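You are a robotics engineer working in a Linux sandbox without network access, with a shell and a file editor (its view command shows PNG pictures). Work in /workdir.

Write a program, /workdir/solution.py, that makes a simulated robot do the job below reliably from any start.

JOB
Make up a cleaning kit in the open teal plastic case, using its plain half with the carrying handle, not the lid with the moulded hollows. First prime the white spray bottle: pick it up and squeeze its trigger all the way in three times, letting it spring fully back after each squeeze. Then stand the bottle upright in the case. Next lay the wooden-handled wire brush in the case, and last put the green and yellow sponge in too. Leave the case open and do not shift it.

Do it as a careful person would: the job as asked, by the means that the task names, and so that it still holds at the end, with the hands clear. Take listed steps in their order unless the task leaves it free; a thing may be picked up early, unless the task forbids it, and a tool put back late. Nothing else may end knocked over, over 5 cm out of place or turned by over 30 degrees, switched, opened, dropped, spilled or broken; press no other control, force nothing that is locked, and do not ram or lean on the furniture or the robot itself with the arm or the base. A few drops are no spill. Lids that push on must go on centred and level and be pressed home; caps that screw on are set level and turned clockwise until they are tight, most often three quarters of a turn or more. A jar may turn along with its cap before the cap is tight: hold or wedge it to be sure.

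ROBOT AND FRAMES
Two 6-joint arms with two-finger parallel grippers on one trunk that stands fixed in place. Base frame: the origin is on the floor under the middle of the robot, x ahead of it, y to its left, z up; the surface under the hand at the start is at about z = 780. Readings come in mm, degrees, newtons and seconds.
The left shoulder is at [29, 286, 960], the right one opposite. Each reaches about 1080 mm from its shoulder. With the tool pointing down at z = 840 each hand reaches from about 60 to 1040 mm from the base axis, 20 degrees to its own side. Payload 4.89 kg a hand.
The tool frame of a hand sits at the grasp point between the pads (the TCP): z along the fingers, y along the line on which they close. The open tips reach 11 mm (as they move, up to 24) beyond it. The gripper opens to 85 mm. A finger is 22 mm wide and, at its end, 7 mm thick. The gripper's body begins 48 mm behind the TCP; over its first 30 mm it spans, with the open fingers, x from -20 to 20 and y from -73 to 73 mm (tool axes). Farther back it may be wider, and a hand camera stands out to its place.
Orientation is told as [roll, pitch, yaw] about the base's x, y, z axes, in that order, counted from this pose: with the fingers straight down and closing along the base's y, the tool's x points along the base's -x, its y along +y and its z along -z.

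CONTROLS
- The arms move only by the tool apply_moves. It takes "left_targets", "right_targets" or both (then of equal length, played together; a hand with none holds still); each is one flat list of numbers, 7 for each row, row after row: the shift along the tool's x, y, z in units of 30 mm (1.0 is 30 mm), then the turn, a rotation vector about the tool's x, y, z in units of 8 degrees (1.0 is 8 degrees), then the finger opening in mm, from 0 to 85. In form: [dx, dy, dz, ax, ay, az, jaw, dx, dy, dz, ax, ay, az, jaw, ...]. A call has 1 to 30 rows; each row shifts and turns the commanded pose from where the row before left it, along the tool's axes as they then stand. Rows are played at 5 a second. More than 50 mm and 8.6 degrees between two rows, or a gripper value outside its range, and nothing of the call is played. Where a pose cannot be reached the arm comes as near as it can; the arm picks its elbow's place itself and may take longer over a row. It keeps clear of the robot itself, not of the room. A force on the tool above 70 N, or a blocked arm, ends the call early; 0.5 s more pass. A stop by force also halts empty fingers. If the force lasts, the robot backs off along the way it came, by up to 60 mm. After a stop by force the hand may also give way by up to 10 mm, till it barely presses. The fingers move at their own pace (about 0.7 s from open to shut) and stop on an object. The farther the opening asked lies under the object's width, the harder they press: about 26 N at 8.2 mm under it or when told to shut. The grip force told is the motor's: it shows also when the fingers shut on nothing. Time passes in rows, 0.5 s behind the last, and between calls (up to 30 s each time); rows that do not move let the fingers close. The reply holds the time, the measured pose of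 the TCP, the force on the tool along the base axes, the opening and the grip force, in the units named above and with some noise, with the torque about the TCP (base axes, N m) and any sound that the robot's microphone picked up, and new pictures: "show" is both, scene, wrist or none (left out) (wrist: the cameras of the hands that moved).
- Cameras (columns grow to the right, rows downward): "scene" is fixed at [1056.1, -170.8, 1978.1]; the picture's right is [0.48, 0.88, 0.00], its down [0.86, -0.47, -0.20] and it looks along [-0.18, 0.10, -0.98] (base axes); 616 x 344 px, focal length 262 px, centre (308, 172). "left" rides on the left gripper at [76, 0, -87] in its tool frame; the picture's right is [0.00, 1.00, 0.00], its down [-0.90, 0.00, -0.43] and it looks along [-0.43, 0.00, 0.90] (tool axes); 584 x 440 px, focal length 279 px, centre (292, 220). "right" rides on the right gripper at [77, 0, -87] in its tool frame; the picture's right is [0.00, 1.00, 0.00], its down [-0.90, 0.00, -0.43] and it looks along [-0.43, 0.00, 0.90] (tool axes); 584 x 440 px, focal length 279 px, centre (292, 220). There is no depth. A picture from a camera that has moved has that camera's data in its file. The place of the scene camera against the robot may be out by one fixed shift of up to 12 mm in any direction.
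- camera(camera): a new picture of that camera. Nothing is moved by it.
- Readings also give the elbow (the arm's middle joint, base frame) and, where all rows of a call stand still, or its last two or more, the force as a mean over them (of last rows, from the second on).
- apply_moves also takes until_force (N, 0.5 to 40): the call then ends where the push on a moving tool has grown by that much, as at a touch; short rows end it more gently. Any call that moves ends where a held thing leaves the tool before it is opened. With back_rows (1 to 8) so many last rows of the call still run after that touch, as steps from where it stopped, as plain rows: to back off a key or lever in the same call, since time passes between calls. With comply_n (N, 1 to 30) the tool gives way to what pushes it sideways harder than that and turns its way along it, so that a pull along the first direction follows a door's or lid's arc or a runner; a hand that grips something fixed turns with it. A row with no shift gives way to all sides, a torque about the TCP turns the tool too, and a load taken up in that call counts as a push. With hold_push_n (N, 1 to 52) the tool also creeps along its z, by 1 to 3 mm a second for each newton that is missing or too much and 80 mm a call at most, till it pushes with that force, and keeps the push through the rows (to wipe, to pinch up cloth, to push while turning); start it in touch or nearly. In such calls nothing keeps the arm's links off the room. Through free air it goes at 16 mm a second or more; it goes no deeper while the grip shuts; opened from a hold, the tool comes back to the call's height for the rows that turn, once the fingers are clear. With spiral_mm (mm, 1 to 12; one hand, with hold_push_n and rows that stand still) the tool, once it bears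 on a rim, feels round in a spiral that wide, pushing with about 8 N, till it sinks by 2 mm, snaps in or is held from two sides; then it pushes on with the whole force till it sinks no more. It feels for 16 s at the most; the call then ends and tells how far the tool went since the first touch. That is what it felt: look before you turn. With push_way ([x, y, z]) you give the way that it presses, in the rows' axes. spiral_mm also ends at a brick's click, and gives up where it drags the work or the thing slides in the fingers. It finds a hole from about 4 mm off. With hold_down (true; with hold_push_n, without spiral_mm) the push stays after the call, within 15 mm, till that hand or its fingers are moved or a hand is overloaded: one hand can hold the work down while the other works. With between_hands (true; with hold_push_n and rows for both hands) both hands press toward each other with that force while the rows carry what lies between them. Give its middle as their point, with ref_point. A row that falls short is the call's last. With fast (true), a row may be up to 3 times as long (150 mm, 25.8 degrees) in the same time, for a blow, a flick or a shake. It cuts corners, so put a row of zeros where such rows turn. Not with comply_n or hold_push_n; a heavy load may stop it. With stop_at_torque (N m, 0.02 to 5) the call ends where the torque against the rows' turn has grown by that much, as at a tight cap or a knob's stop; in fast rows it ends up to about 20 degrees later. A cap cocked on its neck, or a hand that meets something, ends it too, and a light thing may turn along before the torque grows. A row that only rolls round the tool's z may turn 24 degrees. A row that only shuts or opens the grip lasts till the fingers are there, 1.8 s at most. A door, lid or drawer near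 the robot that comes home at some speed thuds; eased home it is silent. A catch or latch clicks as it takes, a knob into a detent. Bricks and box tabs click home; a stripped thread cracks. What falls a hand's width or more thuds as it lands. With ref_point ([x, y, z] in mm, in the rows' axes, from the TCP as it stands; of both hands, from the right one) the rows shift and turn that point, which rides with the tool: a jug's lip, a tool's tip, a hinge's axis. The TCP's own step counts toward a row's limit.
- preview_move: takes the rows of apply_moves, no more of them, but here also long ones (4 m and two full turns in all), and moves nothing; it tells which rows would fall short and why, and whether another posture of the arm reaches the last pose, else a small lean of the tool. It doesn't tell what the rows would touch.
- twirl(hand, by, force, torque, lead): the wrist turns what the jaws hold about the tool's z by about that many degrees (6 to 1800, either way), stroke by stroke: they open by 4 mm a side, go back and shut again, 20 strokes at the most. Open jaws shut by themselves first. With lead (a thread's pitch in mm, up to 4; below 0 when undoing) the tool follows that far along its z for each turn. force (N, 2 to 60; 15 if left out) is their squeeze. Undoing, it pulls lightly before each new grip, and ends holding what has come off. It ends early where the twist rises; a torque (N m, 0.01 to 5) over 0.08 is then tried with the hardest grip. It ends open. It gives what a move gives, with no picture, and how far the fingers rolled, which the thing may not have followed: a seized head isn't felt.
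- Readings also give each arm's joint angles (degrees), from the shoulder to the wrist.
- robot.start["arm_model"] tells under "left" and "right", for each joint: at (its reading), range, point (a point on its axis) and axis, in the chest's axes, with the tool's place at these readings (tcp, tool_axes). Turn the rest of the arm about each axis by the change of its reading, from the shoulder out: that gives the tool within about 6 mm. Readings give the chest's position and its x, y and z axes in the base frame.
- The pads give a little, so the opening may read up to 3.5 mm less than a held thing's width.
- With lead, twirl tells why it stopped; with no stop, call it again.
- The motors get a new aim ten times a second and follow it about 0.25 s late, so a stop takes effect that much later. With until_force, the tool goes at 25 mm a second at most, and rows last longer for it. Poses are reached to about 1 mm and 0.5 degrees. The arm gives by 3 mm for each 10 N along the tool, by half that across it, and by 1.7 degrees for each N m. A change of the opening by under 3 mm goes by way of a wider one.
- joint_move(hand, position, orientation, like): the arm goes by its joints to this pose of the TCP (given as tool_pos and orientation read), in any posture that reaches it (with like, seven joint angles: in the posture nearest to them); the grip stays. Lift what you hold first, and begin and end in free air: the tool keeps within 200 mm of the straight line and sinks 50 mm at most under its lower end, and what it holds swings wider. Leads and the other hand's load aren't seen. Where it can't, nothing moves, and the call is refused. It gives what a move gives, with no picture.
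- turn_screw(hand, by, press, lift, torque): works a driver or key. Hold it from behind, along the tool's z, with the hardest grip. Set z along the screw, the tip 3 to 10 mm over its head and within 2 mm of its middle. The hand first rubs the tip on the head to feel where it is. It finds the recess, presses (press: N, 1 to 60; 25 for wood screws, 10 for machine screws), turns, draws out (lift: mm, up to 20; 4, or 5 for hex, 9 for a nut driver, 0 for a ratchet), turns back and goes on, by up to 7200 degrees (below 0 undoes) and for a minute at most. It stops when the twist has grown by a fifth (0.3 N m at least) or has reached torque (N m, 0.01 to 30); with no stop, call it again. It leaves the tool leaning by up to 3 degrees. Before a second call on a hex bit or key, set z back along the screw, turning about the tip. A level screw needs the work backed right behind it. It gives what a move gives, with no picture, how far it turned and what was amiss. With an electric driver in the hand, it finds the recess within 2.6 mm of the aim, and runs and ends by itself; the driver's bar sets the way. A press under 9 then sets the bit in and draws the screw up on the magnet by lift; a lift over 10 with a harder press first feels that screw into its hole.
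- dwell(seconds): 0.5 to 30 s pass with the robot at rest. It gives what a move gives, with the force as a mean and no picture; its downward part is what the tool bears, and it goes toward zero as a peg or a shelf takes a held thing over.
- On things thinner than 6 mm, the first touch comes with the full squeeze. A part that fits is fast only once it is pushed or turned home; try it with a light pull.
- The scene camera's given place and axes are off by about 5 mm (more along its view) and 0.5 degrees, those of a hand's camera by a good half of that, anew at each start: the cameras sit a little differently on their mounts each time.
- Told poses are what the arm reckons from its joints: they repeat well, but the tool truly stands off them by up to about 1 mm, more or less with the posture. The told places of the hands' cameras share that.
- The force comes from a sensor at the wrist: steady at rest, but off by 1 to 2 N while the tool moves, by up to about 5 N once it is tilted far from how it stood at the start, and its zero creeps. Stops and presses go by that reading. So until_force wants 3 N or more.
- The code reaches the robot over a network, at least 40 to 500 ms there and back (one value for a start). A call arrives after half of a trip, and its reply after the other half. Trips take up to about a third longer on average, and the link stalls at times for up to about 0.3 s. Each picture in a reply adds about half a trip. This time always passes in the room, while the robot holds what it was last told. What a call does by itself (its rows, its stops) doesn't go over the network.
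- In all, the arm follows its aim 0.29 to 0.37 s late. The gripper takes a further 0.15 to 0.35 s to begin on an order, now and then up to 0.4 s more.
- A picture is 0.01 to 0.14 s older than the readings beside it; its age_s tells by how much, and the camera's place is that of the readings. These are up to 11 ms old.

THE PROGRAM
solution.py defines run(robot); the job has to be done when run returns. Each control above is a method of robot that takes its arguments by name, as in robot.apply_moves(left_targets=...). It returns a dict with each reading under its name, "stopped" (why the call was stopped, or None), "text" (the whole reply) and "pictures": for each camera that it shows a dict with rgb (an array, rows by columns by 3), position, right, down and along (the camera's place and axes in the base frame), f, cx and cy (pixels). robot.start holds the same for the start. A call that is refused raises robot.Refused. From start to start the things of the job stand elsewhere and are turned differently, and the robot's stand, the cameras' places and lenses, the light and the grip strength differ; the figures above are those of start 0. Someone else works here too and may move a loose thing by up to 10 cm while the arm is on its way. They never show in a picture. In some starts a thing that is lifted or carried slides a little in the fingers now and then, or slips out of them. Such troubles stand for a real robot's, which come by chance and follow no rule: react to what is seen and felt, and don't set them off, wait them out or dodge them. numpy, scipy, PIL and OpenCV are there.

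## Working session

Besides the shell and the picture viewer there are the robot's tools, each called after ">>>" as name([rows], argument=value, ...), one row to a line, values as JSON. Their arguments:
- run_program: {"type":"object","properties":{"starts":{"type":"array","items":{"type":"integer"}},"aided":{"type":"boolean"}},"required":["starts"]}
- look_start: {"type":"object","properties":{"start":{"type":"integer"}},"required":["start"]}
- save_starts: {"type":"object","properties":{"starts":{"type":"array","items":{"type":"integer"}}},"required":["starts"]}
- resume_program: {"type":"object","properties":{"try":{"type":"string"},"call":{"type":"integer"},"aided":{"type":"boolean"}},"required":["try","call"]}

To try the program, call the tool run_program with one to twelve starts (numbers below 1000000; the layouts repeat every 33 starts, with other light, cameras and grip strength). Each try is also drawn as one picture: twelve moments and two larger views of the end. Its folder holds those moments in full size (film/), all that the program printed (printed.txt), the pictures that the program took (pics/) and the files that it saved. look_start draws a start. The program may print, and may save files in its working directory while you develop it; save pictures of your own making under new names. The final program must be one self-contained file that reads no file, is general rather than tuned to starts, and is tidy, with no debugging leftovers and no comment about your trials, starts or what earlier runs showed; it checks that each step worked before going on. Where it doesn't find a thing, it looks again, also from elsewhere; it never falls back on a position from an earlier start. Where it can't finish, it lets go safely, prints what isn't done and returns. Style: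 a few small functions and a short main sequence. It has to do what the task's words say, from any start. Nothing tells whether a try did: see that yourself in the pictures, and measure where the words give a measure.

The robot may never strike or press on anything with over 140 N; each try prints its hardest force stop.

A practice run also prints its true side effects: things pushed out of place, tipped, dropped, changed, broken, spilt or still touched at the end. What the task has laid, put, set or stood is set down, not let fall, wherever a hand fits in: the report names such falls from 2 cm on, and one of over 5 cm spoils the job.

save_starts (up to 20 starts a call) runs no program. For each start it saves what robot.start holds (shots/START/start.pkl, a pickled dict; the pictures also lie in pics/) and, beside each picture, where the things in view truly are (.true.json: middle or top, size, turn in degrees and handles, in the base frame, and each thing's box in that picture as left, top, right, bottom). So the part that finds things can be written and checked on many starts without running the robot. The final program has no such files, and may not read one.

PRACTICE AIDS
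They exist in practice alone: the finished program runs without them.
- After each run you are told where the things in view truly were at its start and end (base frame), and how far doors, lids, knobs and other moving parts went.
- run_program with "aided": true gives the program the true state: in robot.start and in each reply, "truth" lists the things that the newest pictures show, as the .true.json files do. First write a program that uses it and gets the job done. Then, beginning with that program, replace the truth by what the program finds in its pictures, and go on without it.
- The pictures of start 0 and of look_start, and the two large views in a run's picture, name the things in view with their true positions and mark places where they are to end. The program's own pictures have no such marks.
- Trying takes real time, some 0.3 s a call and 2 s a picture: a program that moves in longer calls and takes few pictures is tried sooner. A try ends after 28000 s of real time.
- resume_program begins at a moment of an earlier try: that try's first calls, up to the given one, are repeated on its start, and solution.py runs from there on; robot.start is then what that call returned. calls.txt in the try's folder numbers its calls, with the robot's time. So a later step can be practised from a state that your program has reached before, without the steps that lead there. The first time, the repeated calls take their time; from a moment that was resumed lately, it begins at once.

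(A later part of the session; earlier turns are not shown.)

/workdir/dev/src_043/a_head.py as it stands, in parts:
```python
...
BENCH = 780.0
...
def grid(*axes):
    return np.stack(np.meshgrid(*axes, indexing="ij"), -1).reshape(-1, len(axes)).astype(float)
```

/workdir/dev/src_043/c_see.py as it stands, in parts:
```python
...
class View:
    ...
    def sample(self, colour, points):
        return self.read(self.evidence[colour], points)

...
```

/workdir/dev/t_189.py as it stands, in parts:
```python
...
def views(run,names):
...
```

```bash
cd /workdir; cat src/a_head.py src/b_shapes.py src/d_plan.py
```

```text
"""Prime the spray bottle, then pack bottle, wire brush and sponge into the teal case.

Things are found by fitting coloured shape models to the pictures. The right hand packs the
case; what it cannot take suitably where it stands is first set down at a free spot of the
bench. The left hand squeezes the trigger while the right hand holds the bottle.

Units are mm and degrees. A thing's pose is a 4 x 4 matrix. A hand's pose is (x, y, z, heading,
tilt): the fingers close along a level line and lean from straight down towards the heading.
"""
from collections import namedtuple
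from contextlib import suppress
from itertools import chain, cycle, product

import cv2
import numpy as np
from scipy.ndimage import map_coordinates
from scipy.spatial.distance import cdist
from scipy.spatial.transform import Rotation

BENCH = 780.0
SIDE = {"left": 1, "right": -1}
OTHER = {"left": "right", "right": "left"}
CHANCE = np.random.default_rng(0)       # for sampling among too many plans to try them all


# ---------------------------------------------------------------- geometry

def frame(position=(0, 0, 0), yaw=0.0, pitch=0.0, roll=0.0):
    """Pose matrix, or a stack of them."""
    position = np.asarray(position, float)
    angles = np.stack(np.broadcast_arrays(roll, pitch, yaw, position[..., 0])[:3], -1)
    pose = np.zeros(angles.shape[:-1] + (4, 4))
    turns = Rotation.from_euler("xyz", angles.reshape(-1, 3), degrees=True).as_matrix()
    pose[..., :3, :3] = turns.reshape(angles.shape + (3,))
    pose[..., :3, 3], pose[..., 3, 3] = position, 1
    return pose


def apply(pose, points):
    return np.asarray(points) @ np.swapaxes(pose[..., :3, :3], -1, -2) + pose[..., None, :3, 3]


def heading(vector):
    return np.degrees(np.arctan2(vector[..., 1], vector[..., 0]))


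def levelled(pose, height):
    return frame((*pose[:2, 3], height), heading(pose[:3, 0]))


def wrap(angle):
    return (angle + 180) % 360 - 180


def eased(steps):
    """Shares of a way from 0 to 1 that start and end gently."""
    share = np.linspace(0, 1, steps + 1)
    return share ** 2 * (3 - 2 * share)


def grid(*axes):
    return np.stack(np.meshgrid(*axes, indexing="ij"), -1).reshape(-1, len(axes)).astype(float)


# ---------------------------------------------------------------- shapes of the things

def block(x0, x1, y0, y1, z0, z1, radius=0):
    """Corners of an upright box with rounded vertical edges."""
    angle = np.radians(np.arange(4)[:, None] * 90 + [0, 30, 60, 90])
    x = np.c_[[x1 - radius, x0 + radius, x0 + radius, x1 - radius]] + radius * np.cos(angle)
    y = np.c_[[y1 - radius, y1 - radius, y0 + radius, y0 + radius]] + radius * np.sin(angle)
    return np.unique([(u, v, z) for u, v in zip(x.flat, y.flat) for z in (z0, z1)], axis=0)


def rings(*levels):
    """Points of a body made of level ellipses (height, half length, half width)."""
    angle = np.radians(np.arange(0, 360, 22.5))
    return np.array([(a * np.cos(t), b * np.sin(t), z) for z, a, b in levels for t in angle])


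def slab(half_width, *outline):
    return np.array([(x, y, z) for x, z in outline for y in (-half_width, half_width)], float)


def posed(parts, pose):
    return [(colour, apply(pose, corners)) for colour, corners in parts]


# What each thing looks like: convex parts (colour, corners); the first part is the easiest to spot.
# The bottle's x is its nozzle, the brush's x its head; the case's origin is under its hinge.
LOOKS = {
    "bottle": [("orange", rings((209, 16.5, 16.5), (227, 16.5, 16.5))),
               ("orange", rings((227, 10.5, 10.5), (238, 10.5, 10.5))),
               ("orange", slab(5, (33, 245), (41, 246), (48, 221), (41, 221))),
               ("orange", slab(5, (48, 221), (41, 221), (40, 201), (45, 201))),
               ("orange", block(47, 58, -7.5, 7.5, 253, 265)),
               ("white", rings((180, 13.5, 13.5), (208, 13.5, 13.5))),
               ("white", slab(12, (-39, 230), (-31, 259), (-22, 266), (46, 269), (46, 251), (-34, 227))),
               ("white", rings((150, 30, 20), (180, 14, 14))),
               ("white", rings((96, 53, 29), (110, 52, 28), (150, 30, 20))),
               ("label", rings((0, 50, 27), (96, 53, 29)))],
    "brush": [("beech", block(-5, 132, -14, 14, 25, 35, 12)),
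              ("beech", block(-135, 5, -10, 10, 28, 37, 9)),
              ("bristles", block(8, 126, -10, 10, 2, 20))],
    "sponge": [("green", block(-45, 45, -30, 30, 26, 31, 8)),
               ("yellow", block(-45, 45, -30, 30, 0, 26, 8))],
    "case": [("teal", block(-179, 179, -253, 0, 16, 69, 27)),
             ("teal", block(-176, 176, 0, 258, 25, 90, 27)),
             ("teal", block(-55, 55, -288, -272, 45, 53, 3)),
             ("pale teal", block(-100, 100, -165, -65, 40, 40)),
             ("deep teal", block(-100, 100, 65, 165, 50, 50))],
    "tester": [("slate", block(-145, 145, -94, 94, 70, 72))],
}
NECK_AND_TRIGGER = LOOKS["bottle"][:6]

# The other ways a thing may lie after a fall. A fallen bottle's x runs from its foot to its head.
ON_ITS_SIDE = frame((0, 0, 29), [90, -90], 0, [90, -90])
BRISTLES_UP = [("beech", block(-135, 5, -10, 10, 0, 11, 9)),
               ("beech", block(-5, 132, -14, 14, 1, 13, 12)),
               ("tufts", block(8, 126, -11, 11, 14, 35))]
TOPPLED = {
    "bottle": [posed(LOOKS["bottle"], pose) for pose in ON_ITS_SIDE],
    "brush": [*(posed(LOOKS["brush"], frame((0, 19 * side, 14), roll=90 * side)) for side in (1, -1)), BRISTLES_UP],
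    "sponge": [posed(LOOKS["sponge"][::-1], frame((0, 0, 31), roll=180))],
}


# ---------------------------------------------------------------- reach and clearance

# Boxes (x0, x1, y0, y1, z0, z1) that the arms and what they carry have to keep off.
SOLIDS = {
    "bottle": [(-54, 54, -30, 30, 0, 150), (-44, 58, -18, 18, 150, 271)],
    "fallen bottle": [(0, 150, -54, 54, 0, 60), (150, 271, -58, 58, 10, 47)],
    "brush": [(-135, 135, -16, 16, 0, 40)],
    "sponge": [(-48, 48, -33, 33, 0, 32)],
    "tester": [(-152, 152, -102, 102, 0, 76)],
    "obstacle": [(-50, 50, -50, 50, 0, 60)],
    "case": [(-180, -155, -250, 0, 0, 72), (155, 180, -250, 0, 0, 72), (-180, 180, -250, -230, 0, 72),
             (-180, 180, -250, -212, 0, 60), (-60, 60, -290, -250, 0, 62), (132, 180, -128, 0, 0, 58),
             (-180, 180, -22, 20, 0, 73), (-180, 180, 20, 255, 0, 94),
             (-160, -100, 240, 283, 0, 135), (100, 160, 240, 283, 0, 135)],
}
FLOOR = np.array([0, -116, 8])          # the middle of the plain half's floor in the case's frame
HOVER = 90.0                            # the hand comes down on things from this far above
LIFT = 50.0                             # things are carried this high over the bare bench
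ROOMY = 20.0                            # more room than this counts no better
TIGHT = 4.0                             # less room than this is avoided
LAST_RESORT = -10.0                     # the boxes and balls are generous, so this may still fit


def tool(hand_pose):
    """Tool frame for (x, y, z, heading, tilt)."""
    hand_pose = np.asarray(hand_pose, float)
    return frame(hand_pose[..., :3], hand_pose[..., 3], -hand_pose[..., 4]) * [-1, 1, -1, 1]


def shifted(pose, up=0, back=0):
    moved = pose.copy()
    moved[..., :3, 3] += np.array([0, 0, up]) - back * pose[..., :3, 2]
    return moved


def shoulder(hand):
    return np.array([60, 420 * SIDE[hand], 960.0])


def arm_plane(hand, pose):
    """The wrist's place, and the heading of the upright plane in which the arm bends."""
    wrist = pose[..., :3, 3] - 242 * pose[..., :3, 2]
    span = wrist - shoulder(hand)
    swing = np.arcsin(134 / np.maximum(np.hypot(span[..., 0], span[..., 1]), 134))
    return wrist, heading(span) + SIDE[hand] * np.degrees(swing)


def hand_pose_of(hand, pose):
    """(x, y, z, heading, tilt) of tool frames, with the heading that the wrist can roll to."""
    plane = arm_plane(hand, pose)[1]
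    ahead = np.cross(pose[..., :3, 1], [0, 0, 1])
    tilt = np.degrees(np.arctan2((ahead * pose[..., :3, 2]).sum(-1), -pose[..., 2, 2]))
    return np.concatenate([pose[..., :3, 3], np.stack([plane + wrap(heading(ahead) - plane), tilt], -1)], -1)


def winding(starts, goals):
    """A price, in mm of room, for turning the right hand far between two tool frames."""
    return ((hand_pose_of("right", goals) - hand_pose_of("right", starts))[..., 3] / 100) ** 2


def moved_balls(pose, balls):
    centres = apply(pose, balls[:, :3])
    return np.concatenate([centres, np.broadcast_to(balls[:, 3:], centres.shape[:-1] + (1,))], -1)


def hand_balls(jaw):
    """Balls (x, y, z, radius) that cover the camera, the gripper's body and its fingers."""
    half, out = jaw / 2, 13 * (1 - (jaw / 85) ** 2)
    finger = [(x, half + 6, z + out, 8) for x in (-5, 5) for z in (3, -10, -23)]
    finger += [(x, half + 20, out - 45, 12) for x in (-4, 4)] + [(0, half / 2 + 41, -58, 12), (0, 56, -76, 14)]
    body = [(80, 0, -100, 24), (0, 0, -122, 44), (-42, 0, -100, 24), (0, 0, -80, 32), (0, 0, -180, 44)]
    return np.array(body + finger + [(x, -y, z, r) for x, y, z, r in finger], float)


def thing_balls(name):
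    """Balls that fill out a loose thing."""
    centres = np.vstack([grid(np.linspace(x0 + 13, x1 - 13, (x1 - x0) // 20), [y0 + 13, y1 - 13],
                              np.linspace(z0 + 13, z1 - 13, 1 + (z1 - z0) // 50))
                         for x0, x1, y0, y1, z0, z1 in SOLIDS[name]])
    return np.insert(centres, 3, 13, axis=1)


def arm_balls(hand, pose, jaw):
    """Balls that cover the arm at these tool frames, and its margin to its own limits and the bench."""
    wrist, plane = arm_plane(hand, pose)
    out, left = np.moveaxis(frame(yaw=plane)[..., :3, :2], -1, 0)
    link = np.cross(pose[..., :3, 2], left)
    link /= np.linalg.norm(link, axis=-1, keepdims=True)
    bend = wrist - 100 * link + 134 * SIDE[hand] * left
    span = bend - shoulder(hand)
    stretch = np.linalg.norm(span, axis=-1, keepdims=True)
    along = (stretch ** 2 + 425 ** 2 - 392 ** 2) / (2 * stretch)
    rise = np.sqrt(np.maximum(425 ** 2 - along ** 2, 0))
    elbow = shoulder(hand) + (along * span + rise * np.cross(span, left)) / stretch
    links = [wrist, wrist - 100 * link] + [bend + share * (elbow - bend) for share in (0, .2, .4, .6, .8, 1)]
    links = np.insert(np.stack(links, -2), 3, 62, axis=-1)
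    balls = np.concatenate([moved_balls(pose, hand_balls(jaw)), links], -2)
    roll = np.degrees(np.arccos(np.clip(-(pose[..., :3, 0] * link).sum(-1), -1, 1)))
    splay = np.degrees(np.arcsin(np.abs((pose[..., :3, 2] * left).sum(-1))))
    own_gap = (np.linalg.norm(balls[..., :2, :3] - bend[..., None, :], axis=-1) - balls[..., :2, 3]).min(-1) - 60
    height = np.where(balls[..., 3] > 20, balls[..., 2] - balls[..., 3] - BENCH - 15, ROOMY).min(-1)
    limits = [816 - stretch[..., 0], stretch[..., 0] - 300, 4 * (174 - roll), 4 * (71 - splay), own_gap, height]
    return balls, np.min(limits, 0)


def box_gap(points, low, high):
    beyond = np.maximum(low - points, points - high)
    return np.linalg.norm(np.maximum(beyond, 0), axis=-1) + np.minimum(beyond.max(-1), 0)


def clearance(balls, things):
    """The least gap between each set of balls and the things."""
    gap = np.full(balls.shape[:-1], ROOMY)
    for name, pose in things.items():
        boxes = np.array(SOLIDS[name], float)
        local = (balls[..., :3] - pose[:3, 3]) @ pose[:3, :3]
        margin = balls[..., 3:] + ROOMY
        near = ((local > boxes[:, ::2].min(0) - margin) & (local < boxes[:, 1::2].max(0) + margin)).all(-1)
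        gaps = np.min([box_gap(local[near], box[::2], box[1::2]) for box in boxes], 0) - balls[..., 3][near]
        gap[near] = np.minimum(gap[near], gaps)
    return gap.min(-1)


def room(hand, poses, jaw, things):
    """The margin that the arm has to everything at each of these tool frames."""
    balls, margin = arm_balls(hand, poses, jaw)
    near = margin > LAST_RESORT
    margin[near] = np.minimum(margin[near], clearance(balls[near], things))
    return margin


# ---------------------------------------------------------------- planning

def grasps(height, tilts, ahead):
    """Tool frames in a thing's frame: closing across it, the camera on either side."""
    return tool([(x, 0, height, turn, tilt * (-1 if turn else 1))
                 for tilt in tilts for x in ahead(tilt) for turn in (0, 180)])


GRASPS = {"bottle": grasps(255, range(-70, 71, 10), lambda tilt: [max(-3, -tilt / 4)]),
          "fallen bottle": np.vstack([grasps(33, range(-30, 21, 10), lambda tilt: [208 + tilt / 10]),
                                      grasps(33, range(-40, 21, 10), lambda tilt: [192 - tilt / 10])]),
          "brush": grasps(33, range(-40, 41, 10), lambda tilt: [20 - tilt / 10, -55 - tilt / 10]),
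          "sponge": grasps(25, range(-40, 41, 10), lambda tilt: [-tilt / 5])}
# Finger openings: on the way to a thing, to grip it, the least and most it then reads, to let it go.
Jaws = namedtuple("Jaws", "take grip least most release")
JAWS = {"bottle": Jaws(70, 10, 19, 29, 60), "fallen bottle": Jaws(52, 10, 22, 42, 50),
        "brush": Jaws(54, 3, 10, 42, 44), "sponge": Jaws(85, 50, 46, 60, 74)}
SKEWS = {"bottle": (0, -10, 10, -20, 20, -30, 30, -40, 40), "brush": (0,), "sponge": (0,)}
SAG = {"bottle": 40, "brush": 40, "sponge": 28}     # how much lower a thing may hang once it has slid in the fingers
ORDER = ("bottle", "brush", "sponge")


def awkwardness(holds, failed):
    """A price, in mm of room, for holding a thing off its middle, with a leaning hand, or as failed before."""
    price = np.abs(holds[:, 0, 3]) / 15 + holds[:, 2, 2] + 1
    for hold in failed:
        price += 15 * (holds[:, :3, 0] @ hold[:3, 0] > .9) + 8 * (np.abs(holds[:, 0, 3] - hold[0, 3]) < 30)
    return price


def without(things, name):
    return {other: pose for other, pose in things.items() if other != name}


def working_room(hand, name, places, holds, things, jaw):
    """Margin for coming straight down to a thing at each place (rows) with each hold (columns)."""
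    poses, others = places[:, None] @ holds, without(things, name)
    margin = room(hand, poses, jaw, others)
    for up in (HOVER, HOVER / 2):
        near = margin > LAST_RESORT
        margin[near] = np.minimum(margin[near], room(hand, shifted(poses[near], up), jaw, others))
    return margin


def berths(name, holds, things):
    """Places along either side of the case's floor, and the right arm's margin for each with each hold."""
    if name == "brush":
        spots = grid(range(-12, 13, 6), np.r_[-61:-26:6, 25:44:6], [0, -4, 4, -8, 8, 180, 176, 184, 172, 188])
    else:
        spots = grid(np.r_[-110:-29:10, 30:111:10], np.r_[-56:-25:10, 23:59:7], range(0, 360, 15))
    places = things["case"] @ frame(FLOOR + np.insert(spots[:, :2], 2, 0, axis=1), spots[:, 2])
    own = clearance(moved_balls(places, thing_balls(name)), without(things, name))
    places, own = places[own > 0], own[own > 0]
    return places, np.minimum(working_room("right", name, places, holds, things, JAWS[name].release), own[:, None])


def plan_berths(names, holds, things):
    """Places for the first of these things, with margins that allow for those that follow it."""
    places, margin = berths(names[0], holds, things)
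    chosen = np.argsort(-np.minimum(margin.max(1, initial=-99), 14) + 3 * CHANCE.random(len(margin)))[:300]
    places, margin = places[chosen], margin[chosen]
    stages, outlook = [(names[0], places)], np.full(len(places), ROOMY)
    for name, count in zip(names[1:], (150, 400) if len(names) > 2 else (1500,)):
        spots, fits = berths(name, GRASPS[name], without(things, names[0]))
        if not (len(places) and len(spots)):
            return places[:0], margin[:0]
        chosen = np.argsort(-np.minimum(fits, 14).ravel() + 6 * CHANCE.random(fits.size))[:count]
        spot, hold = np.unravel_index(chosen, fits.shape)
        balls = np.concatenate([arm_balls("right", spots[spot] @ GRASPS[name][hold], JAWS[name].release)[0],
                                moved_balls(spots[spot], thing_balls(name))], 1)
        outlook = np.minimum(outlook[..., None], fits[spot, hold])
        for axis, (earlier, poses) in enumerate(stages):
            gaps = np.array([clearance(balls, {earlier: pose}) for pose in poses])
            outlook = np.minimum(outlook, np.expand_dims(gaps, tuple(k for k in range(len(stages)) if k != axis)))
        stages.append((name, spots[spot]))
    outlook = outlook.max(tuple(range(1, outlook.ndim)), initial=-99)
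    return places, np.minimum(margin, outlook[:, None] + 3)
```

```bash
cd /workdir; cat src/c_see.py; cat dev/t_206.py; cat dev/t_202.py dev/t_202b.py
```

```text
# ---------------------------------------------------------------- seeing

# Ranges of log(red / green), log(green / blue) and brightness, all relative to the bench's wood.
COLOURS = {
    "wood": ((-.06, .05), (-.09, .14), (.45, 2)),
    "teal": ((-9, -.25), (-.55, -.12), (.15, 2)),
    "pale teal": ((-.72, -.2), (-.55, -.12), (.15, 2)),
    "deep teal": ((-9, -.72), (-.55, -.12), (.15, 2)),
    "green": ((-1, -.25), (0, .5), (.2, 1.1)),
    "yellow": ((-.2, .2), (.25, 2), (.3, 2)),
    "orange": ((.25, 1), (.05, 2), (.3, 2)),
    "beech": ((-.1, .25), (-.22, .3), (.5, 2)),
    "white": ((-.2, .04), (-.35, -.09), (.65, 2)),
    "slate": ((-.25, -.08), (-.36, -.16), (.3, .8)),
    "dark": ((-.2, .2), (-.15, .4), (0, .55)),
    "dull": ((-.12, .2), (-.22, .15), (.3, .88)),
}
WEIGHT = {"orange": 3}                  # nothing else here is orange, while much is pale


class View:
    """A picture as evidence: for each colour 1 where it shows, below 0 where not, 0 where hidden."""

    def __init__(self, picture, wood=(.13, .3, 175), leeway=.25):
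        self.position = np.array(picture["position"], float)
        self.axes = np.array([picture["right"], picture["down"], picture["along"]])
        self.focal, self.centre = picture["f"], np.array([picture["cx"], picture["cy"]]) - .5
        rgb = cv2.GaussianBlur(picture["rgb"].astype(np.float32), (0, 0), .8) + 3
        tone = np.dstack([np.log(rgb[..., :2] / rgb[..., 1:]), rgb.max(2)])
        self.open = np.ones(rgb.shape[:2], np.uint8)
        bench = self.read(tone, grid(range(450, 1200, 8), range(-450, 400, 8), [BENCH]))
        bench = bench[(np.abs(bench - [*wood[:2], 171]) < (leeway, leeway, 81)).all(1)]
        self.wood = np.median(bench, 0) if len(bench) > 500 else wood
        tone = (tone - [*self.wood[:2], 0]) / [1, 1, self.wood[2]]
        shows = {name: cv2.inRange(tone, *zip(*ranges)) > 0 for name, ranges in COLOURS.items()}
        # Beech is a little pinker than the bench. Glare and overexposure take some of that away.
        pink = (tone - [0, 0, 1]) @ [1, -.22, .1] + .06 * np.clip((rgb.max(2) - 240) / 15, 0, 1)
        shows["wood"] &= pink < .04
        shows["white"] |= rgb.min(2) > 220      # so bright that the picture's colour cast is lost
        shows["label"] = shows["white"] | shows["orange"] | shows["yellow"]
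        shows["bristles"] = shows["dark"] | shows["slate"] | shows["white"]
        shows["tufts"] = shows["bristles"] | shows["dull"] & ~shows["wood"]
        against = np.where(shows["wood"], -1, -.4)
        self.evidence = {name: np.where(mask, 1, against).astype(np.float32) for name, mask in shows.items()}
        beech = np.where(shows["beech"], np.clip(50 * (pink - .018), -1, 1), -.6)
        # Where red is at its limit, beech can still be told by being yellower than the bench.
        clipped = (rgb[..., 0] > 249) & (np.abs(tone[..., 1] - .1) < .2)
        self.evidence["beech"] = np.where(clipped, np.maximum(beech, np.clip(25 * tone[..., 1], 0, 1)), beech)

    def project(self, points):
        """Pixels and depths of points."""
        local = (points - self.position) @ self.axes.T
        return self.centre + self.focal * local[..., :2] / np.maximum(local[..., 2:], 1), local[..., 2]

    def hide(self, balls):
        """Ignore what lies behind these balls (x, y, z, radius)."""
        for pixel, depth, radius in zip(*self.project(balls[:, :3]), balls[:, 3]):
            if depth > 1.5 * radius:
                cv2.circle(self.open, np.int32(pixel).tolist(), int(self.focal * radius / depth), 0, -1)

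    def discount_floor(self):
        """The grey floor passes for white and for bristles, so those are to count over the bench only."""
        wood = cv2.morphologyEx(np.uint8(self.evidence["wood"] > 0), cv2.MORPH_OPEN, np.ones((9, 9)))
        if wood.any():
            off_bench = cv2.fillConvexPoly(np.ones_like(wood), cv2.convexHull(cv2.findNonZero(wood)), 0) > 0
            for colour in ("white", "label", "bristles", "tufts"):
                self.evidence[colour][off_bench] = 0
        return self

    def read(self, image, points):
        """An image's values at these points of the room; 0 where they are out of sight."""
        pixel, depth = self.project(points)
        last = np.array(self.open.shape[::-1]) - 1
        column, row = np.moveaxis(np.clip(pixel + .5, 0, last).astype(int), -1, 0)
        seen = (depth > 20) & ((pixel >= 0) & (pixel <= last)).all(-1) & (self.open[row, column] > 0)
        values = image[row, column]
        values[~seen] = 0
        return values

    def sample(self, colour, points):
        return self.read(self.evidence[colour], points)

    def match(self, parts, pose):
        """Draw the parts at this pose; give the summed evidence under them and their visible area."""
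        drawn = []
        for colour, corners in parts:
            pixel, depth = self.project(apply(pose, corners))
            if depth.min() > 15:
                drawn.append((np.ptp(corners[:, 2]) == 0, -depth.mean(), colour, pixel))
        if not drawn:
            return 0.0, 0.0
        pixels = np.vstack([part[3] for part in drawn])
        low, high = np.clip([pixels.min(0), pixels.max(0) + 2], 0, self.open.shape[::-1]).astype(int)
        if (high <= low).any():
            return 0.0, 0.0
        window = np.s_[low[1]:high[1], low[0]:high[0]]
        colours = list({part[2] for part in drawn})
        canvas = np.zeros_like(self.open[window])
        for _, _, colour, pixel in sorted(drawn, key=lambda part: part[:2]):
            outline = cv2.convexHull(np.int32(16 * (pixel - low) + .5))
            cv2.fillConvexPoly(canvas, outline, colours.index(colour) + 1, shift=4)
        canvas *= self.open[window]
        under = {colour: self.evidence[colour][window][canvas == k + 1] for k, colour in enumerate(colours)}
        return sum(WEIGHT.get(colour, 1) * np.array([seen.sum(), seen.size]) for colour, seen in under.items())


# Which of x, y, z, roll, pitch and yaw, in a thing's own axes, a fit may change.
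ON_BENCH, BETWEEN_PADS, LEANING = [0, 1, 5], [0, 2, 4], [0, 1, 2, 4, 5]
Fit = namedtuple("Fit", "pose evidence area parts")


def refine(parts, pose, views, freedom=ON_BENCH, steps=(8, 4, 2, 1)):
    """Nudge a pose while the pictures agree better."""
    def rate(trial):
        return np.sum([view.match(parts, trial) for view in views], 0)

    corners = np.vstack([part[1] for part in parts])
    middle = (corners.min(0) + corners.max(0)) / 2
    degrees_per_mm = 2 * np.degrees(1 / np.ptp(corners, axis=0).max())
    ways = [np.array(mix) @ np.eye(6)[freedom] for mix in product((0, 1, -1), repeat=len(freedom))
            if 0 < np.count_nonzero(mix) <= 2]
    best = rate(pose)
    for step in steps:
        nudges = [frame(middle + step * way[:3], *(step * degrees_per_mm * way[:2:-1])) @ frame(-middle)
                  for way in ways]
        for _ in range(20):
            before = best[0]
            for nudge in nudges:
                rating = rate(pose @ nudge)
                if rating[0] > best[0]:
                    pose, best = pose @ nudge, rating
            if best[0] == before:
                break
    return Fit(pose, *best, parts)


def best_fit(fits):
    return max(fits, key=lambda fit: fit.evidence, default=Fit(None, 0, 0, None))


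def convincing(fit, area=500, share=.25):
    return fit.area >= area and fit.evidence >= share * fit.area


def search(parts, views, spots):
    """The best fit of a thing at any of these spots, turned any way."""
    probes = [(colour, .3 * corners.mean(0) + .7 * corners[::1 + len(corners) // 7]) for colour, corners in parts]
    middle = probes[0][1].mean(0)
    shown = np.max([view.sample(parts[0][0], spots + [0, 0, middle[2]]) for view in views], 0) > 0
    poses = frame(spots[shown][:, None], np.arange(0, 360, 10)).reshape(-1, 4, 4) @ frame(-middle * [1, 1, 0])
    votes = sum(view.sample(colour, apply(poses, points)).sum(-1) for view in views for colour, points in probes)
    fits = []
    for _ in range(3 if len(poses) else 0):
        seed = poses[votes.argmax()]
        fits += [refine(parts, seed @ frame(yaw=turn), views, steps=(12, 6, 3)) for turn in (0, 180)]
        votes[np.linalg.norm(poses[:, :3] - seed[:3], axis=1) @ [60, 0, 0, 1] < 50] = -np.inf
    return best_fit(fits)


def camera_error(picture, pose):
    """How far a hand camera sits from its told place (tool axes), read off the open fingertips."""
    edges = np.array([((-6.4, 42, 10.45), (6.4, 42, 10.45), (0, -.7, 0)),       # from, to, way to the bright side
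                      ((9.4, 43, 10.45), (9.4, 47, 10.45), (0, 0, 1)),
                      ((-9.4, 42, 7.45), (-9.4, 42, -20), (0, -.7, 0)),
                      ((9.4, 50, 8.45), (9.4, 50, 2.45), (0, .7, .3))])
    edges = np.vstack([edges, edges * [1, -1, 1]])
    errors = grid(*[np.arange(-8, 8.1, .5)] * 3)
    light = np.log(cv2.GaussianBlur(picture["rgb"].max(2).astype(np.float32), (0, 0), .8) + 20)
    view, sides = View(picture), []
    for side in (1, -1):
        points = (np.linspace(edges[:, 0], edges[:, 1], 8) + side * edges[:, 2]).reshape(-1, 3)
        pixels = view.project(apply(pose, errors[:, None] + points))[0]
        sides.append(map_coordinates(light, np.moveaxis(pixels, -1, 0)[::-1], order=1))
    return errors[np.clip(sides[0] - sides[1], -.2, .9).mean(1).argmax()]


import sys;sys.argv=sys.argv[:1]
import t_189 as L
exec(open('t_mock.py').read().split("if __name__=='__main__':\n    for n")[0])
np.set_printoptions(suppress=True,precision=0,linewidth=200)
run='043_start206'
vs=L.views(run,['067_left','068_right','069_scene','071_right','101_right','125_right','128_right'])
T=L.toolpose(vs[4].pic);print(hand_pose_of('right',T))
f=search(LOOKS['bottle'],[vs[4]],L.spots[np.linalg.norm(L.spots[:,:2]-T[:2,3],axis=1)<100]);print(f.pose[:3,3],heading(f.pose[:3,0]))
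for v in vs[5:]:print(hand_pose_of('right',L.toolpose(v.pic)))
c=Mock(206%33);c.overview=vs[:4];G=shifted(T,-81);hold=min(GRASPS['bottle'],key=lambda h:np.abs(f.pose@h-G)[:3,:3].max())
del c.things['bottle'];c.loads['right']='bottle',hold;c.P['right']=shifted(f.pose@hold,LIFT);c.P['left']=tool((430,480,1200,0,0));c.jaw['right']=10
pl=priming_place(c);print('place',pl[:3,3],heading(pl[:3,0]))
a,b=hand_pose_of('right',np.array([c.P['right'],pl@hold]));print(a,b)
w=c.find_way('right',a,b,24);print(np.array(w),len(route(w,.7)))
print(c.way_room('right',route([a,b],.7),24))
print({k:(v[:2,3],heading(v[:3,0]).round()) for k,v in c.things.items()})
from t_189 import *
np.set_printoptions(suppress=True,precision=1)
run='043_start202'
def unit(a):return np.array([np.cos(np.radians(a)),np.sin(np.radians(a)),0])
C=frame(np.array([1100,-393,816.])+151*unit(46+90)-[0,0,36],46);Ci=np.linalg.inv(C)
names=['004_left','005_right','006_scene','008_right','068_right','073_right','079_right','094_right','099_right','107_right','110_right','113_right','122_right','124_right','129_right','165_right','196_right']
vs=dict(zip(names,views(run,names)))
def show(P):
    L=Ci@P;return f'{L[:3,3]-FLOOR} yaw {heading(L[:3,0]):.1f} pitch {-np.degrees(np.arcsin(L[2,0])):.1f}'
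for n in('008_right','073_right','099_right','094_right','129_right'):
    f=refine(LOOKS['case'],C,[vs[n]]);print(n,'case err',(Ci@f.pose)[:3,3],heading((Ci@f.pose)[:3,0]).round(1),round(f.evidence/f.area,2))
B=frame((1070,-420,808),-143)
print('true end',show(B))
for ns in(['094_right'],['099_right'],['094_right','099_right','110_right','113_right'],['110_right','113_right'],['129_right','110_right','113_right'],['165_right','196_right']):
    for fr,b in((ON_BENCH,shifted(B,-20)),(LEANING,B)):
        f=refine(LOOKS['brush'],b,[vs[n] for n in ns],fr);print(ns,len(fr),show(f.pose),round(f.evidence/f.area,2),f.area)
for n in('079_right','094_right','129_right','165_right','196_right'):
    T=toolpose(vs[n].pic);print(n,(Ci@T)[:3,3]-FLOOR,hand_pose_of('right',T))
f=search(LOOKS['brush'],[vs['079_right']],spots[np.linalg.norm(spots-[675,350,780],axis=1)<200]);f=refine(f.parts,f.pose,[vs['079_right']]);print(f.pose[:3,3],heading(f.pose[:3,0]),f.evidence/f.area,(np.linalg.inv(f.pose)@toolpose(vs['079_right'].pic))[:3,3])
import sys
src=open('t_202.py').read().split("for n in('008")[0].replace("names=['004_left','005_right','006_scene','008_right','068_right','073_right','079_right','094_right','099_right','107_right','110_right','113_right','122_right','124_right','129_right','165_right','196_right']","names=[n[:-4] for n in sorted(__import__('os').listdir('/workdir/runs/043_start202/pics')) if n.endswith('png') and not n.startswith('000')][:52]")
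exec(src)
import types,time
B=frame((1070,-420,808),-143)
def grp(a,b):return [v for n,v in vs.items() if a<=int(n[:3])<=b]
for a,b in((102,113),(102,124),(141,150),(141,161),(171,191)):
    c=types.SimpleNamespace(overview=grp(a,b),things={'case':C,'brush':shifted(B,-20)});t=time.time()
    f=search_fallen(c,'brush',spots);kind=[i for i,p in enumerate([LOOKS['brush'],*TOPPLED['brush']]) if p is f.parts]
    tr=refine(LOOKS['brush'],C@frame(FLOOR+[-39,-33.5,20],177,-21.5),c.overview,LEANING,(2,1))
    print(a,b,kind,show(f.pose),round(f.evidence),round(f.evidence/f.area,2),'| true',show(tr.pose),round(tr.evidence),round(tr.evidence/tr.area,2),f'{time.time()-t:.0f}s')
    print('    ',[(v.name,*np.round(v.match(LOOKS['brush'],tr.pose)).astype(int).tolist()) for v in c.overview])
```

```bash
cd /workdir/dev; cat t_189.py | head -40; cat t_mock.py; cat sub.py; nproc; ls /workdir/runs | tail -30
```

```text
import sys,json,glob,cv2,numpy as np
sys.path.insert(0,'/workdir')
from solution import *
import solution as S
def pic(run,name):
    p=json.load(open(f'/workdir/runs/{run}/pics/{name}.json'));p['rgb']=cv2.imread(f'/workdir/runs/{run}/pics/{name}.png')[...,::-1].copy();return p
def toolpose(p):
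    # tool frame from the camera's axes
    y=np.array(p['right']);d=np.array(p['down']);a=np.array(p['along'])
    x=-.902*d-.431*a;z=-.431*d+.902*a
    T=np.eye(4);T[:3,:3]=np.c_[x,y,z];T[:3,3]=np.array(p['position'])-T[:3,:3]@[76.5,0,-87];return T
def views(run,names):
    wood={c:View(pic(run,'000_'+c)).wood for c in('left','right','scene')}
    err={h:camera_error(pic(run,'000_'+h),toolpose(pic(run,'000_'+h))) for h in SIDE}
    out=[]
    for n in names:
        c=n.split('_')[1];p=pic(run,n)
        if c in SIDE:
            T=toolpose(p);p['position']=np.array(p['position'])-T[:3,:3]@err[c]
        v=View(p,wood[c],.06);wood[c]=v.wood
        if c in SIDE:v.hide(arm_balls(c,T,85)[0])
        v.pic=p;v.name=n;out.append(v.discount_floor())
    return out
def truth(start,name):
    for f in sorted(glob.glob(f'/workdir/shots/{start%33}/pics/*.true.json')):
        d=json.load(open(f));d=d if isinstance(d,list) else d.get('things',d)
        for t in d:
            if t['name']==name:return t
spots=grid(np.arange(350,1250,10),np.arange(-700,700,10),[BENCH])
if __name__=='__main__':
    print(truth(189,'wire brush'))
    run='038_start189'
    for names in (['004_left','005_right','006_scene','008_right'],['004_left','005_right','006_scene','008_right','013_left','014_right','015_scene','019_left','020_right','021_scene'],['025_left','026_right','027_scene','029_right'],['025_left','026_right','027_scene','029_right','034_left','035_right','036_scene'],['134_left','135_right','136_scene','138_right','141_right','143_right']):
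        vs=views(run,names);f=search(LOOKS['brush'],vs,spots)
        print(f.pose[:2,3].round(),heading(f.pose[:3,0]).round(),round(f.evidence),f.area,round(f.evidence/f.area,2),[(v.name,*np.round(v.match(LOOKS['brush'],f.pose)).astype(int).tolist()) for v in vs])
# whole job without physics: planning only
import json,os
V=os.environ.get('V')
exec(open('/workdir/dev/t_fall.py').read().split("if __name__")[0])
def layout(s):
    T={}
    for c in('left','right','scene'):T.update(_tposes(json.load(open(f'/workdir/shots/{s}/pics/000_{c}.true.json'))['things']))
    th={n:p[0] for n,p in T.items()};th['tester']=frame(th['sponge'][:3,3]+[200,164,0],45);return th
class Mock(Cell):
    def __init__(s,n,jit=0):
        st=pickle.load(open(f'/workdir/shots/{n}/start.pkl','rb'));s.readings=dict(st);s.P={h:Cell.pose(s,h) for h in SIDE}
        s.jaw={h:85. for h in SIDE};s.things=layout(n);s.loads={};s.failed_holds={n:[] for n in ORDER};s.looks=dict(LOOKS);s.lookouts=cycle(LOOKOUTS);s.packed,s.berths,s.dropped,s.squeezes=[],{},set(),0
        s.overview=[View(p) for p in st['pictures'].values()];s.log=[];s.rows=0
    def pose(s,h):return s.P[h]
    def width(s,h):return max(s.jaw[h],{'bottle':24,'brush':22,'sponge':52}[s.loads[h][0]]) if h in s.loads else s.jaw[h]
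    def look(s,c):return None
    def play(s,h,poses,jaws,**k):
        s.jaw[h]=np.broadcast_to(jaws,len(poses))[-1];s.P[h]=poses[-1];s.rows+=len(poses);return True
    def feel(s,h,goal,slack):
        s.P[h]=shifted(goal,15) if slack==22 else goal;return 0
    def travel(s,h,goal,jaw=None):
        t=time.time();f=s.follow
        def rec(hand,poses,j=None):
            M=s.way_room(h,poses,min(s.width(h),jaw or 85));e=M[[0,-1]].min();far=np.linalg.norm(poses[:,None,:3,3]-poses[[0,-1],:3,3],axis=2).min(1)>110;m=M[far].min(initial=20)
            top=poses[:,2,3].max()-poses[[0,-1],2,3].min()
            if m<8 or time.time()-t>2 or (h in s.loads and top>130):s.log.append(f"{h[0]}{s.loads[h][0][:2] if h in s.loads else ''}:m{m:.0f}/e{e:.0f},up{top:.0f},{time.time()-t:.0f}s")
            if V and h in s.loads:print(s.loads[h][0],hand_pose_of(h,poses[[0,len(poses)//4,len(poses)//2,3*len(poses)//4,-1]]).round().astype(int).tolist(),round(m))
            f(hand,poses,j)
        s.follow=rec
        try:Cell.travel(s,h,goal,jaw)
        finally:del s.follow
def measure(*a):pass
def straighten(*a):pass
def squeeze(c):c.squeezes+=1
def inspect_case(c):
    middle = apply(c.things["case"], [FLOOR])[0];bearing = heading(middle - shoulder("right"));away = frame(yaw=bearing)[:2, 0]
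    poses = tool([(*(middle[:2] - gap * away), 1170, bearing, gap / 10) for gap in range(80, 481, 40)])
    c.travel("right", poses[np.argmax(room("right", poses, 85, c.things) >= ROOMY)], 85)
def survey(c):
    lookout = dict(zip(SIDE, next(c.lookouts)))
    for hand in sorted(SIDE, key=lambda hand: SIDE[hand] * c.pose(hand)[1, 3]):c.travel(hand, tool(lookout[hand]), 85)
    inspect_case(c)
def take_hold(cell, hand, name, hold, skew=0):
    cell.park(OTHER[hand]);cell.travel(hand, shifted(cell.things[name] @ frame(yaw=skew) @ hold, HOVER), JAWS[name].take)
    cell.P[hand]=cell.things[name] @ frame(yaw=skew) @ hold;cell.jaw[hand]=JAWS[name].grip
    cell.log.append(f'{hand[0].upper()}{name[:2]}'+(f'~{skew}' if skew else '')+f"({room(hand,cell.P[hand][None],JAWS[name].take,without(cell.things,name))[0]:.0f})")
_sd=set_down
def set_down(cell,hand,place):
    name,hold=cell.loads[hand];cell.log.append(f"v({min(room(hand,(place@hold)[None],JAWS[name].release,cell.things)[0],clearance(moved_balls(place,thing_balls(name)),cell.things)):.0f})");_sd(cell,hand,place)
def make(n):
    c=Mock(n%33)
    if n>=33:
        rng=np.random.default_rng(n)
        for name in ORDER:
            for _ in range(50):
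                a=rng.uniform(0,360);P=frame(rng.uniform(30,100)*frame(yaw=a)[:3,0])@c.things[name]@frame(yaw=rng.uniform(-30,30))
                on=np.max([v.sample('wood',apply(P,[[0,0,0],[30,30,0],[-30,-30,0]])) for v in c.overview],0).max()>0
                if on and clearance(moved_balls(P,thing_balls(name)),without(c.things,name))>8:c.things[name]=P;break
    return c
def sim(c,tag):
    t=time.time()
    for k in range(4):
        try:
            if k:let_go(c)
            pack(c);r='ok';break
        except Trouble as e:r='FAIL';c.log.append('!'+str(e)[:22])
    print(tag,r,f'{time.time()-t:.0f}s',*c.log,flush=True)
if __name__=='__main__':
    for n in map(int,sys.argv[1:]):sim(make(n),n)
def sub(f,a,b):
    f='/workdir/'+(f if '/' in f else 'src/'+{'a':'a_head','b':'b_shapes','c':'c_see','d':'d_plan','e':'e_cell','f':'f_steps'}[f]+'.py')
    s=open(f).read();assert s.count(a)==1,(f,a,s.count(a));open(f,'w').write(s.replace(a,b))
def between(f,a,b,new):
    f='/workdir/'+(f if '/' in f else 'src/'+{'a':'a_head','b':'b_shapes','c':'c_see','d':'d_plan','e':'e_cell','f':'f_steps'}[f]+'.py')
    s=open(f).read();i=s.index(a);j=s.index(b,i) if b else len(s);open(f,'w').write(s[:i]+new+s[j:])
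2
038_start188
038_start189
038_start190
038_start191
038_start192
038_start193
038_start194
038_start195
038_start196
038_start197
038_start198
038_start199
042_start189
042_start502
042_start512
042_start515
042_start558
042_start717
043_start200
043_start201
043_start202
043_start203
043_start204
043_start205
043_start206
043_start207
043_start208
043_start209
043_start210
043_start211
```

View /workdir/runs/043_start206/pics/069_scene.png

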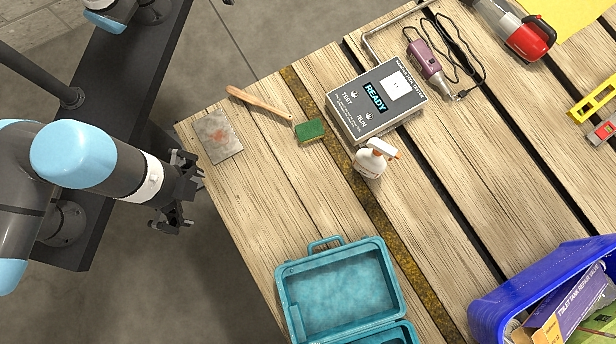

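```bash
cd /workdir/dev; cat > t_bench.py <<'E'
from t_189 import *
import os
tiles=[]
for run in [f'043_start{n}' for n in range(200,212)]:
    ns=sorted(n[:-4] for n in os.listdir(f'/workdir/runs/{run}/pics') if n.endswith('png') and not n.startswith('000'))[:3]
    vs=views(run,ns)
    xs,ys=np.arange(200,1400,5),np.arange(-900,900,5)
    sp=grid(xs,ys,[BENCH])
    ev=np.array([v.sample('wood',sp) for v in vs])
    m=(ev.max(0)>0).reshape(len(xs),len(ys)).astype(np.uint8)
    seen=(ev!=0).any(0).reshape(m.shape)
    o=cv2.morphologyEx(m,cv2.MORPH_OPEN,np.ones((7,7)))
    im=np.dstack([m*120+o*120,m*120+o*120,m*120+o*120+(~seen)*90]).astype(np.uint8)
    h=cv2.convexHull(cv2.findNonZero(o));cv2.polylines(im,[h],True,(0,255,0),1)
    p=np.argwhere(o);print(run,xs[p[:,0].min()],ys[p[:,1].min()],ys[p[:,1].max()])
    tiles.append(im[::-1,::-1])
cv2.imwrite('/workdir/view/a.png',np.vstack([np.hstack(tiles[i:i+4]) for i in(0,4,8)]))
E
python3 t_bench.py
```

```text
043_start200 230 -840 895
043_start201 200 -900 895
043_start202 320 -875 895
043_start203 365 -860 895
043_start204 290 -900 895
043_start205 275 -830 895
043_start206 285 -595 895
043_start207 310 -835 895
043_start208 200 -900 895
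043_start209 250 -830 895
043_start210 275 -700 895
043_start211 260 -870 895
```

View /workdir/view/a.png

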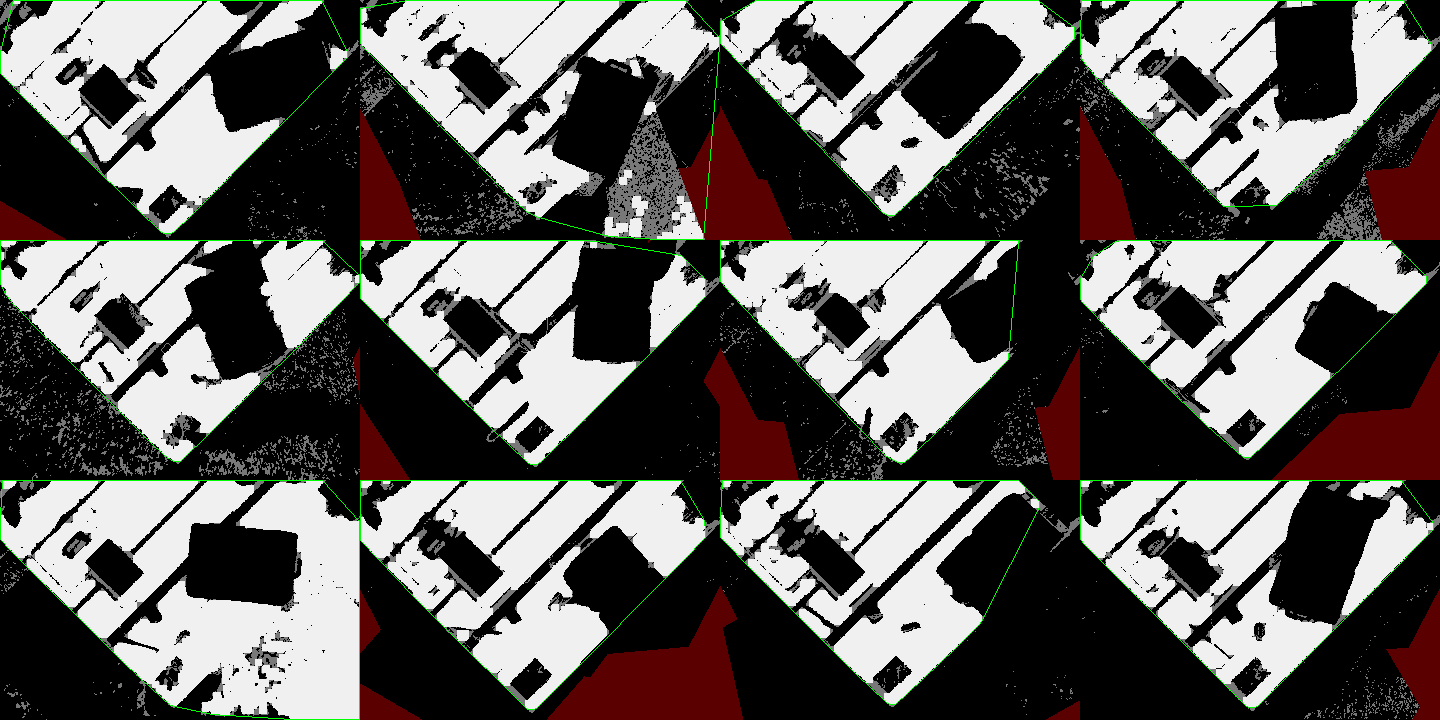

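```bash
cd /workdir/dev; cat > t_bench.py <<'E'
from t_189 import *
import os,sys
tiles=[]
runs=[f'043_start{n}' for n in range(200,212)]+[f'038_start{n}' for n in range(188,200)]+[f'042_start{n}' for n in (189,502,512,515,558,717)]
for run in runs:
    ns=sorted(n[:-4] for n in os.listdir(f'/workdir/runs/{run}/pics') if n.endswith('png') and not n.startswith('000'))[:4]
    vs=views(run,ns)
    xs,ys=np.arange(200,1400,10),np.arange(-900,900,10)
    sp=grid(xs,ys,[BENCH])
    ev=np.array([v.sample('wood',sp) for v in vs])
    m=(np.sign(ev).sum(0)>0).reshape(len(xs),len(ys)).astype(np.uint8)
    a=(ev.max(0)>0).reshape(m.shape)
    seen=(ev!=0).any(0).reshape(m.shape)
    o=cv2.morphologyEx(m,cv2.MORPH_OPEN,np.ones((4,4)))
    im=np.dstack([m*120+o*120+(a&(m==0))*200,m*120+o*120,m*120+o*120+(~seen)*90]).astype(np.uint8)
    h=cv2.convexHull(cv2.findNonZero(o));cv2.polylines(im,[h],True,(0,255,0),1)
    tiles.append(im[::-1,::-1])
im=np.vstack([np.hstack(tiles[i:i+6]) for i in range(0,30,6)])
cv2.imwrite('/workdir/view/a.png',cv2.resize(im,None,fx=1.5,fy=1.5,interpolation=cv2.INTER_NEAREST))
E
python3 t_bench.py
```

```text
(no output)
```

View /workdir/view/a.png

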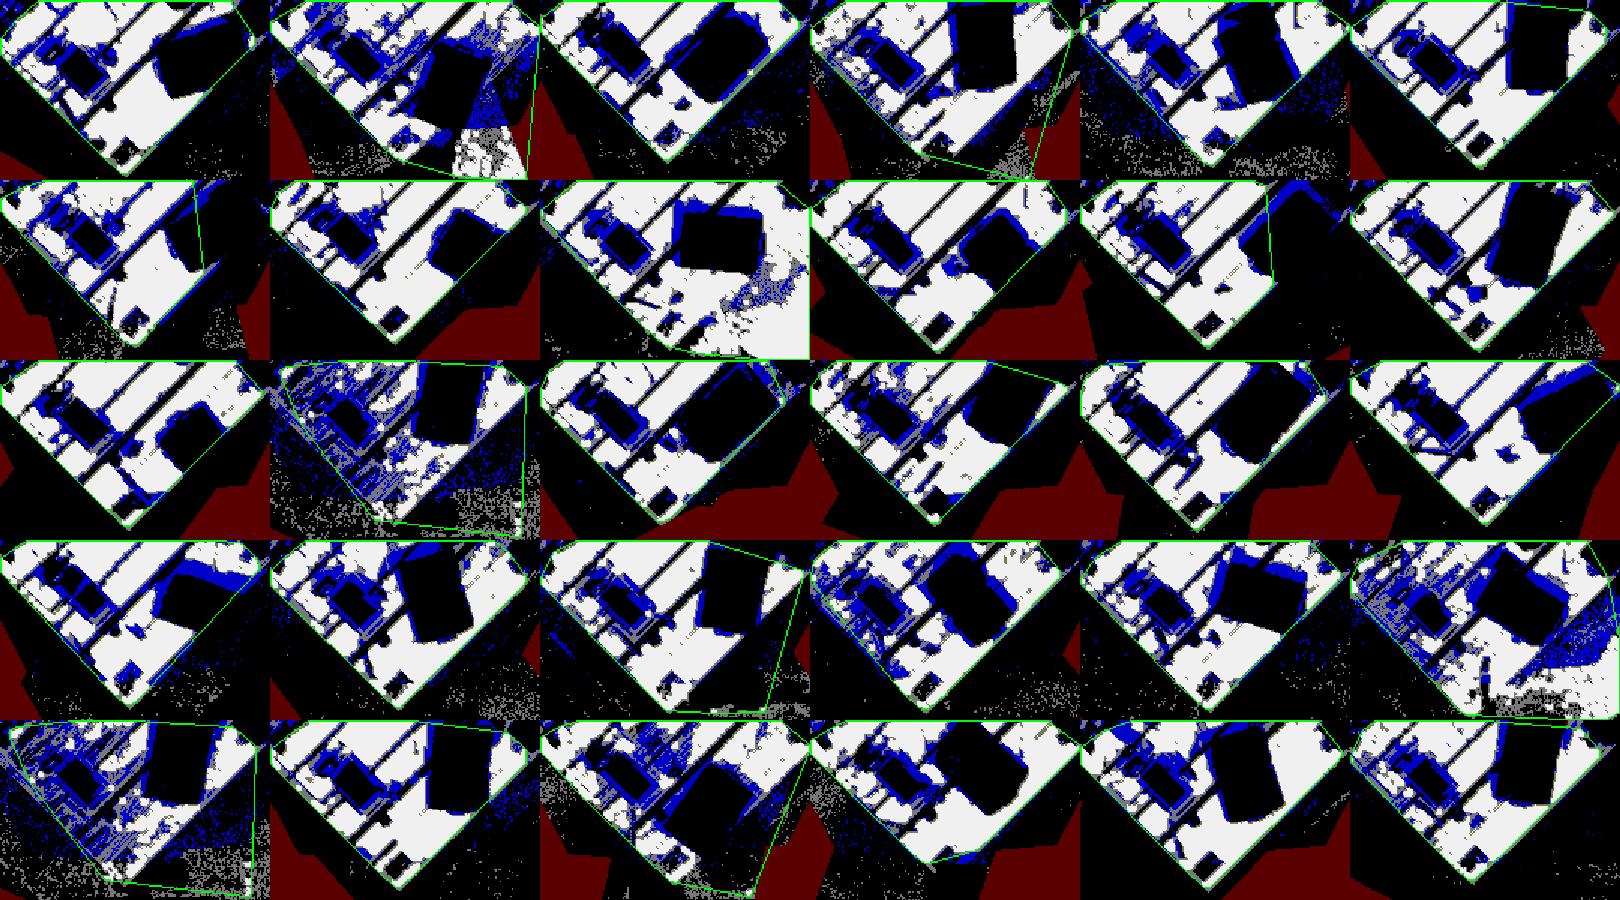

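```bash
cd /workdir/runs; ls 043_start202; sed -n 78,100p 043_start202/calls.txt | cut -c1-260; cat 043_start202/printed.txt | head
```

```text
calls.txt
film
film.png
pics
printed.txt
solution.py
78 208.3 s apply_moves
79 212.2 s apply_moves
80 212.2 s camera
81 212.4 s camera
82 212.7 s camera
83 216.9 s apply_moves
84 216.9 s camera
85 221.3 s apply_moves
86 223.6 s apply_moves
87 223.7 s camera
88 226.8 s apply_moves
89 226.8 s camera
90 244.3 s apply_moves
91 246.4 s apply_moves
92 246.5 s camera
93 246.7 s camera
94 246.9 s camera
95 249.4 s apply_moves
96 254.3 s apply_moves
97 254.4 s camera
98 256.4 s apply_moves
99 256.6 s camera
100 287.7 s apply_moves
Setback: the brush is not properly in the case.
Setback: the fingers did not close properly on the brush.
Setback: the brush is not where it was expected.
Setback: the fingers did not close properly on the brush.
Setback: the brush is not where it was expected.
Setback: the brush is not where it was expected.
Setback: the fingers did not close properly on the brush.
Setback: the brush is not where it was expected.
Setback: the fingers did not close properly on the brush.
Setback: the brush is not where it was expected.
```

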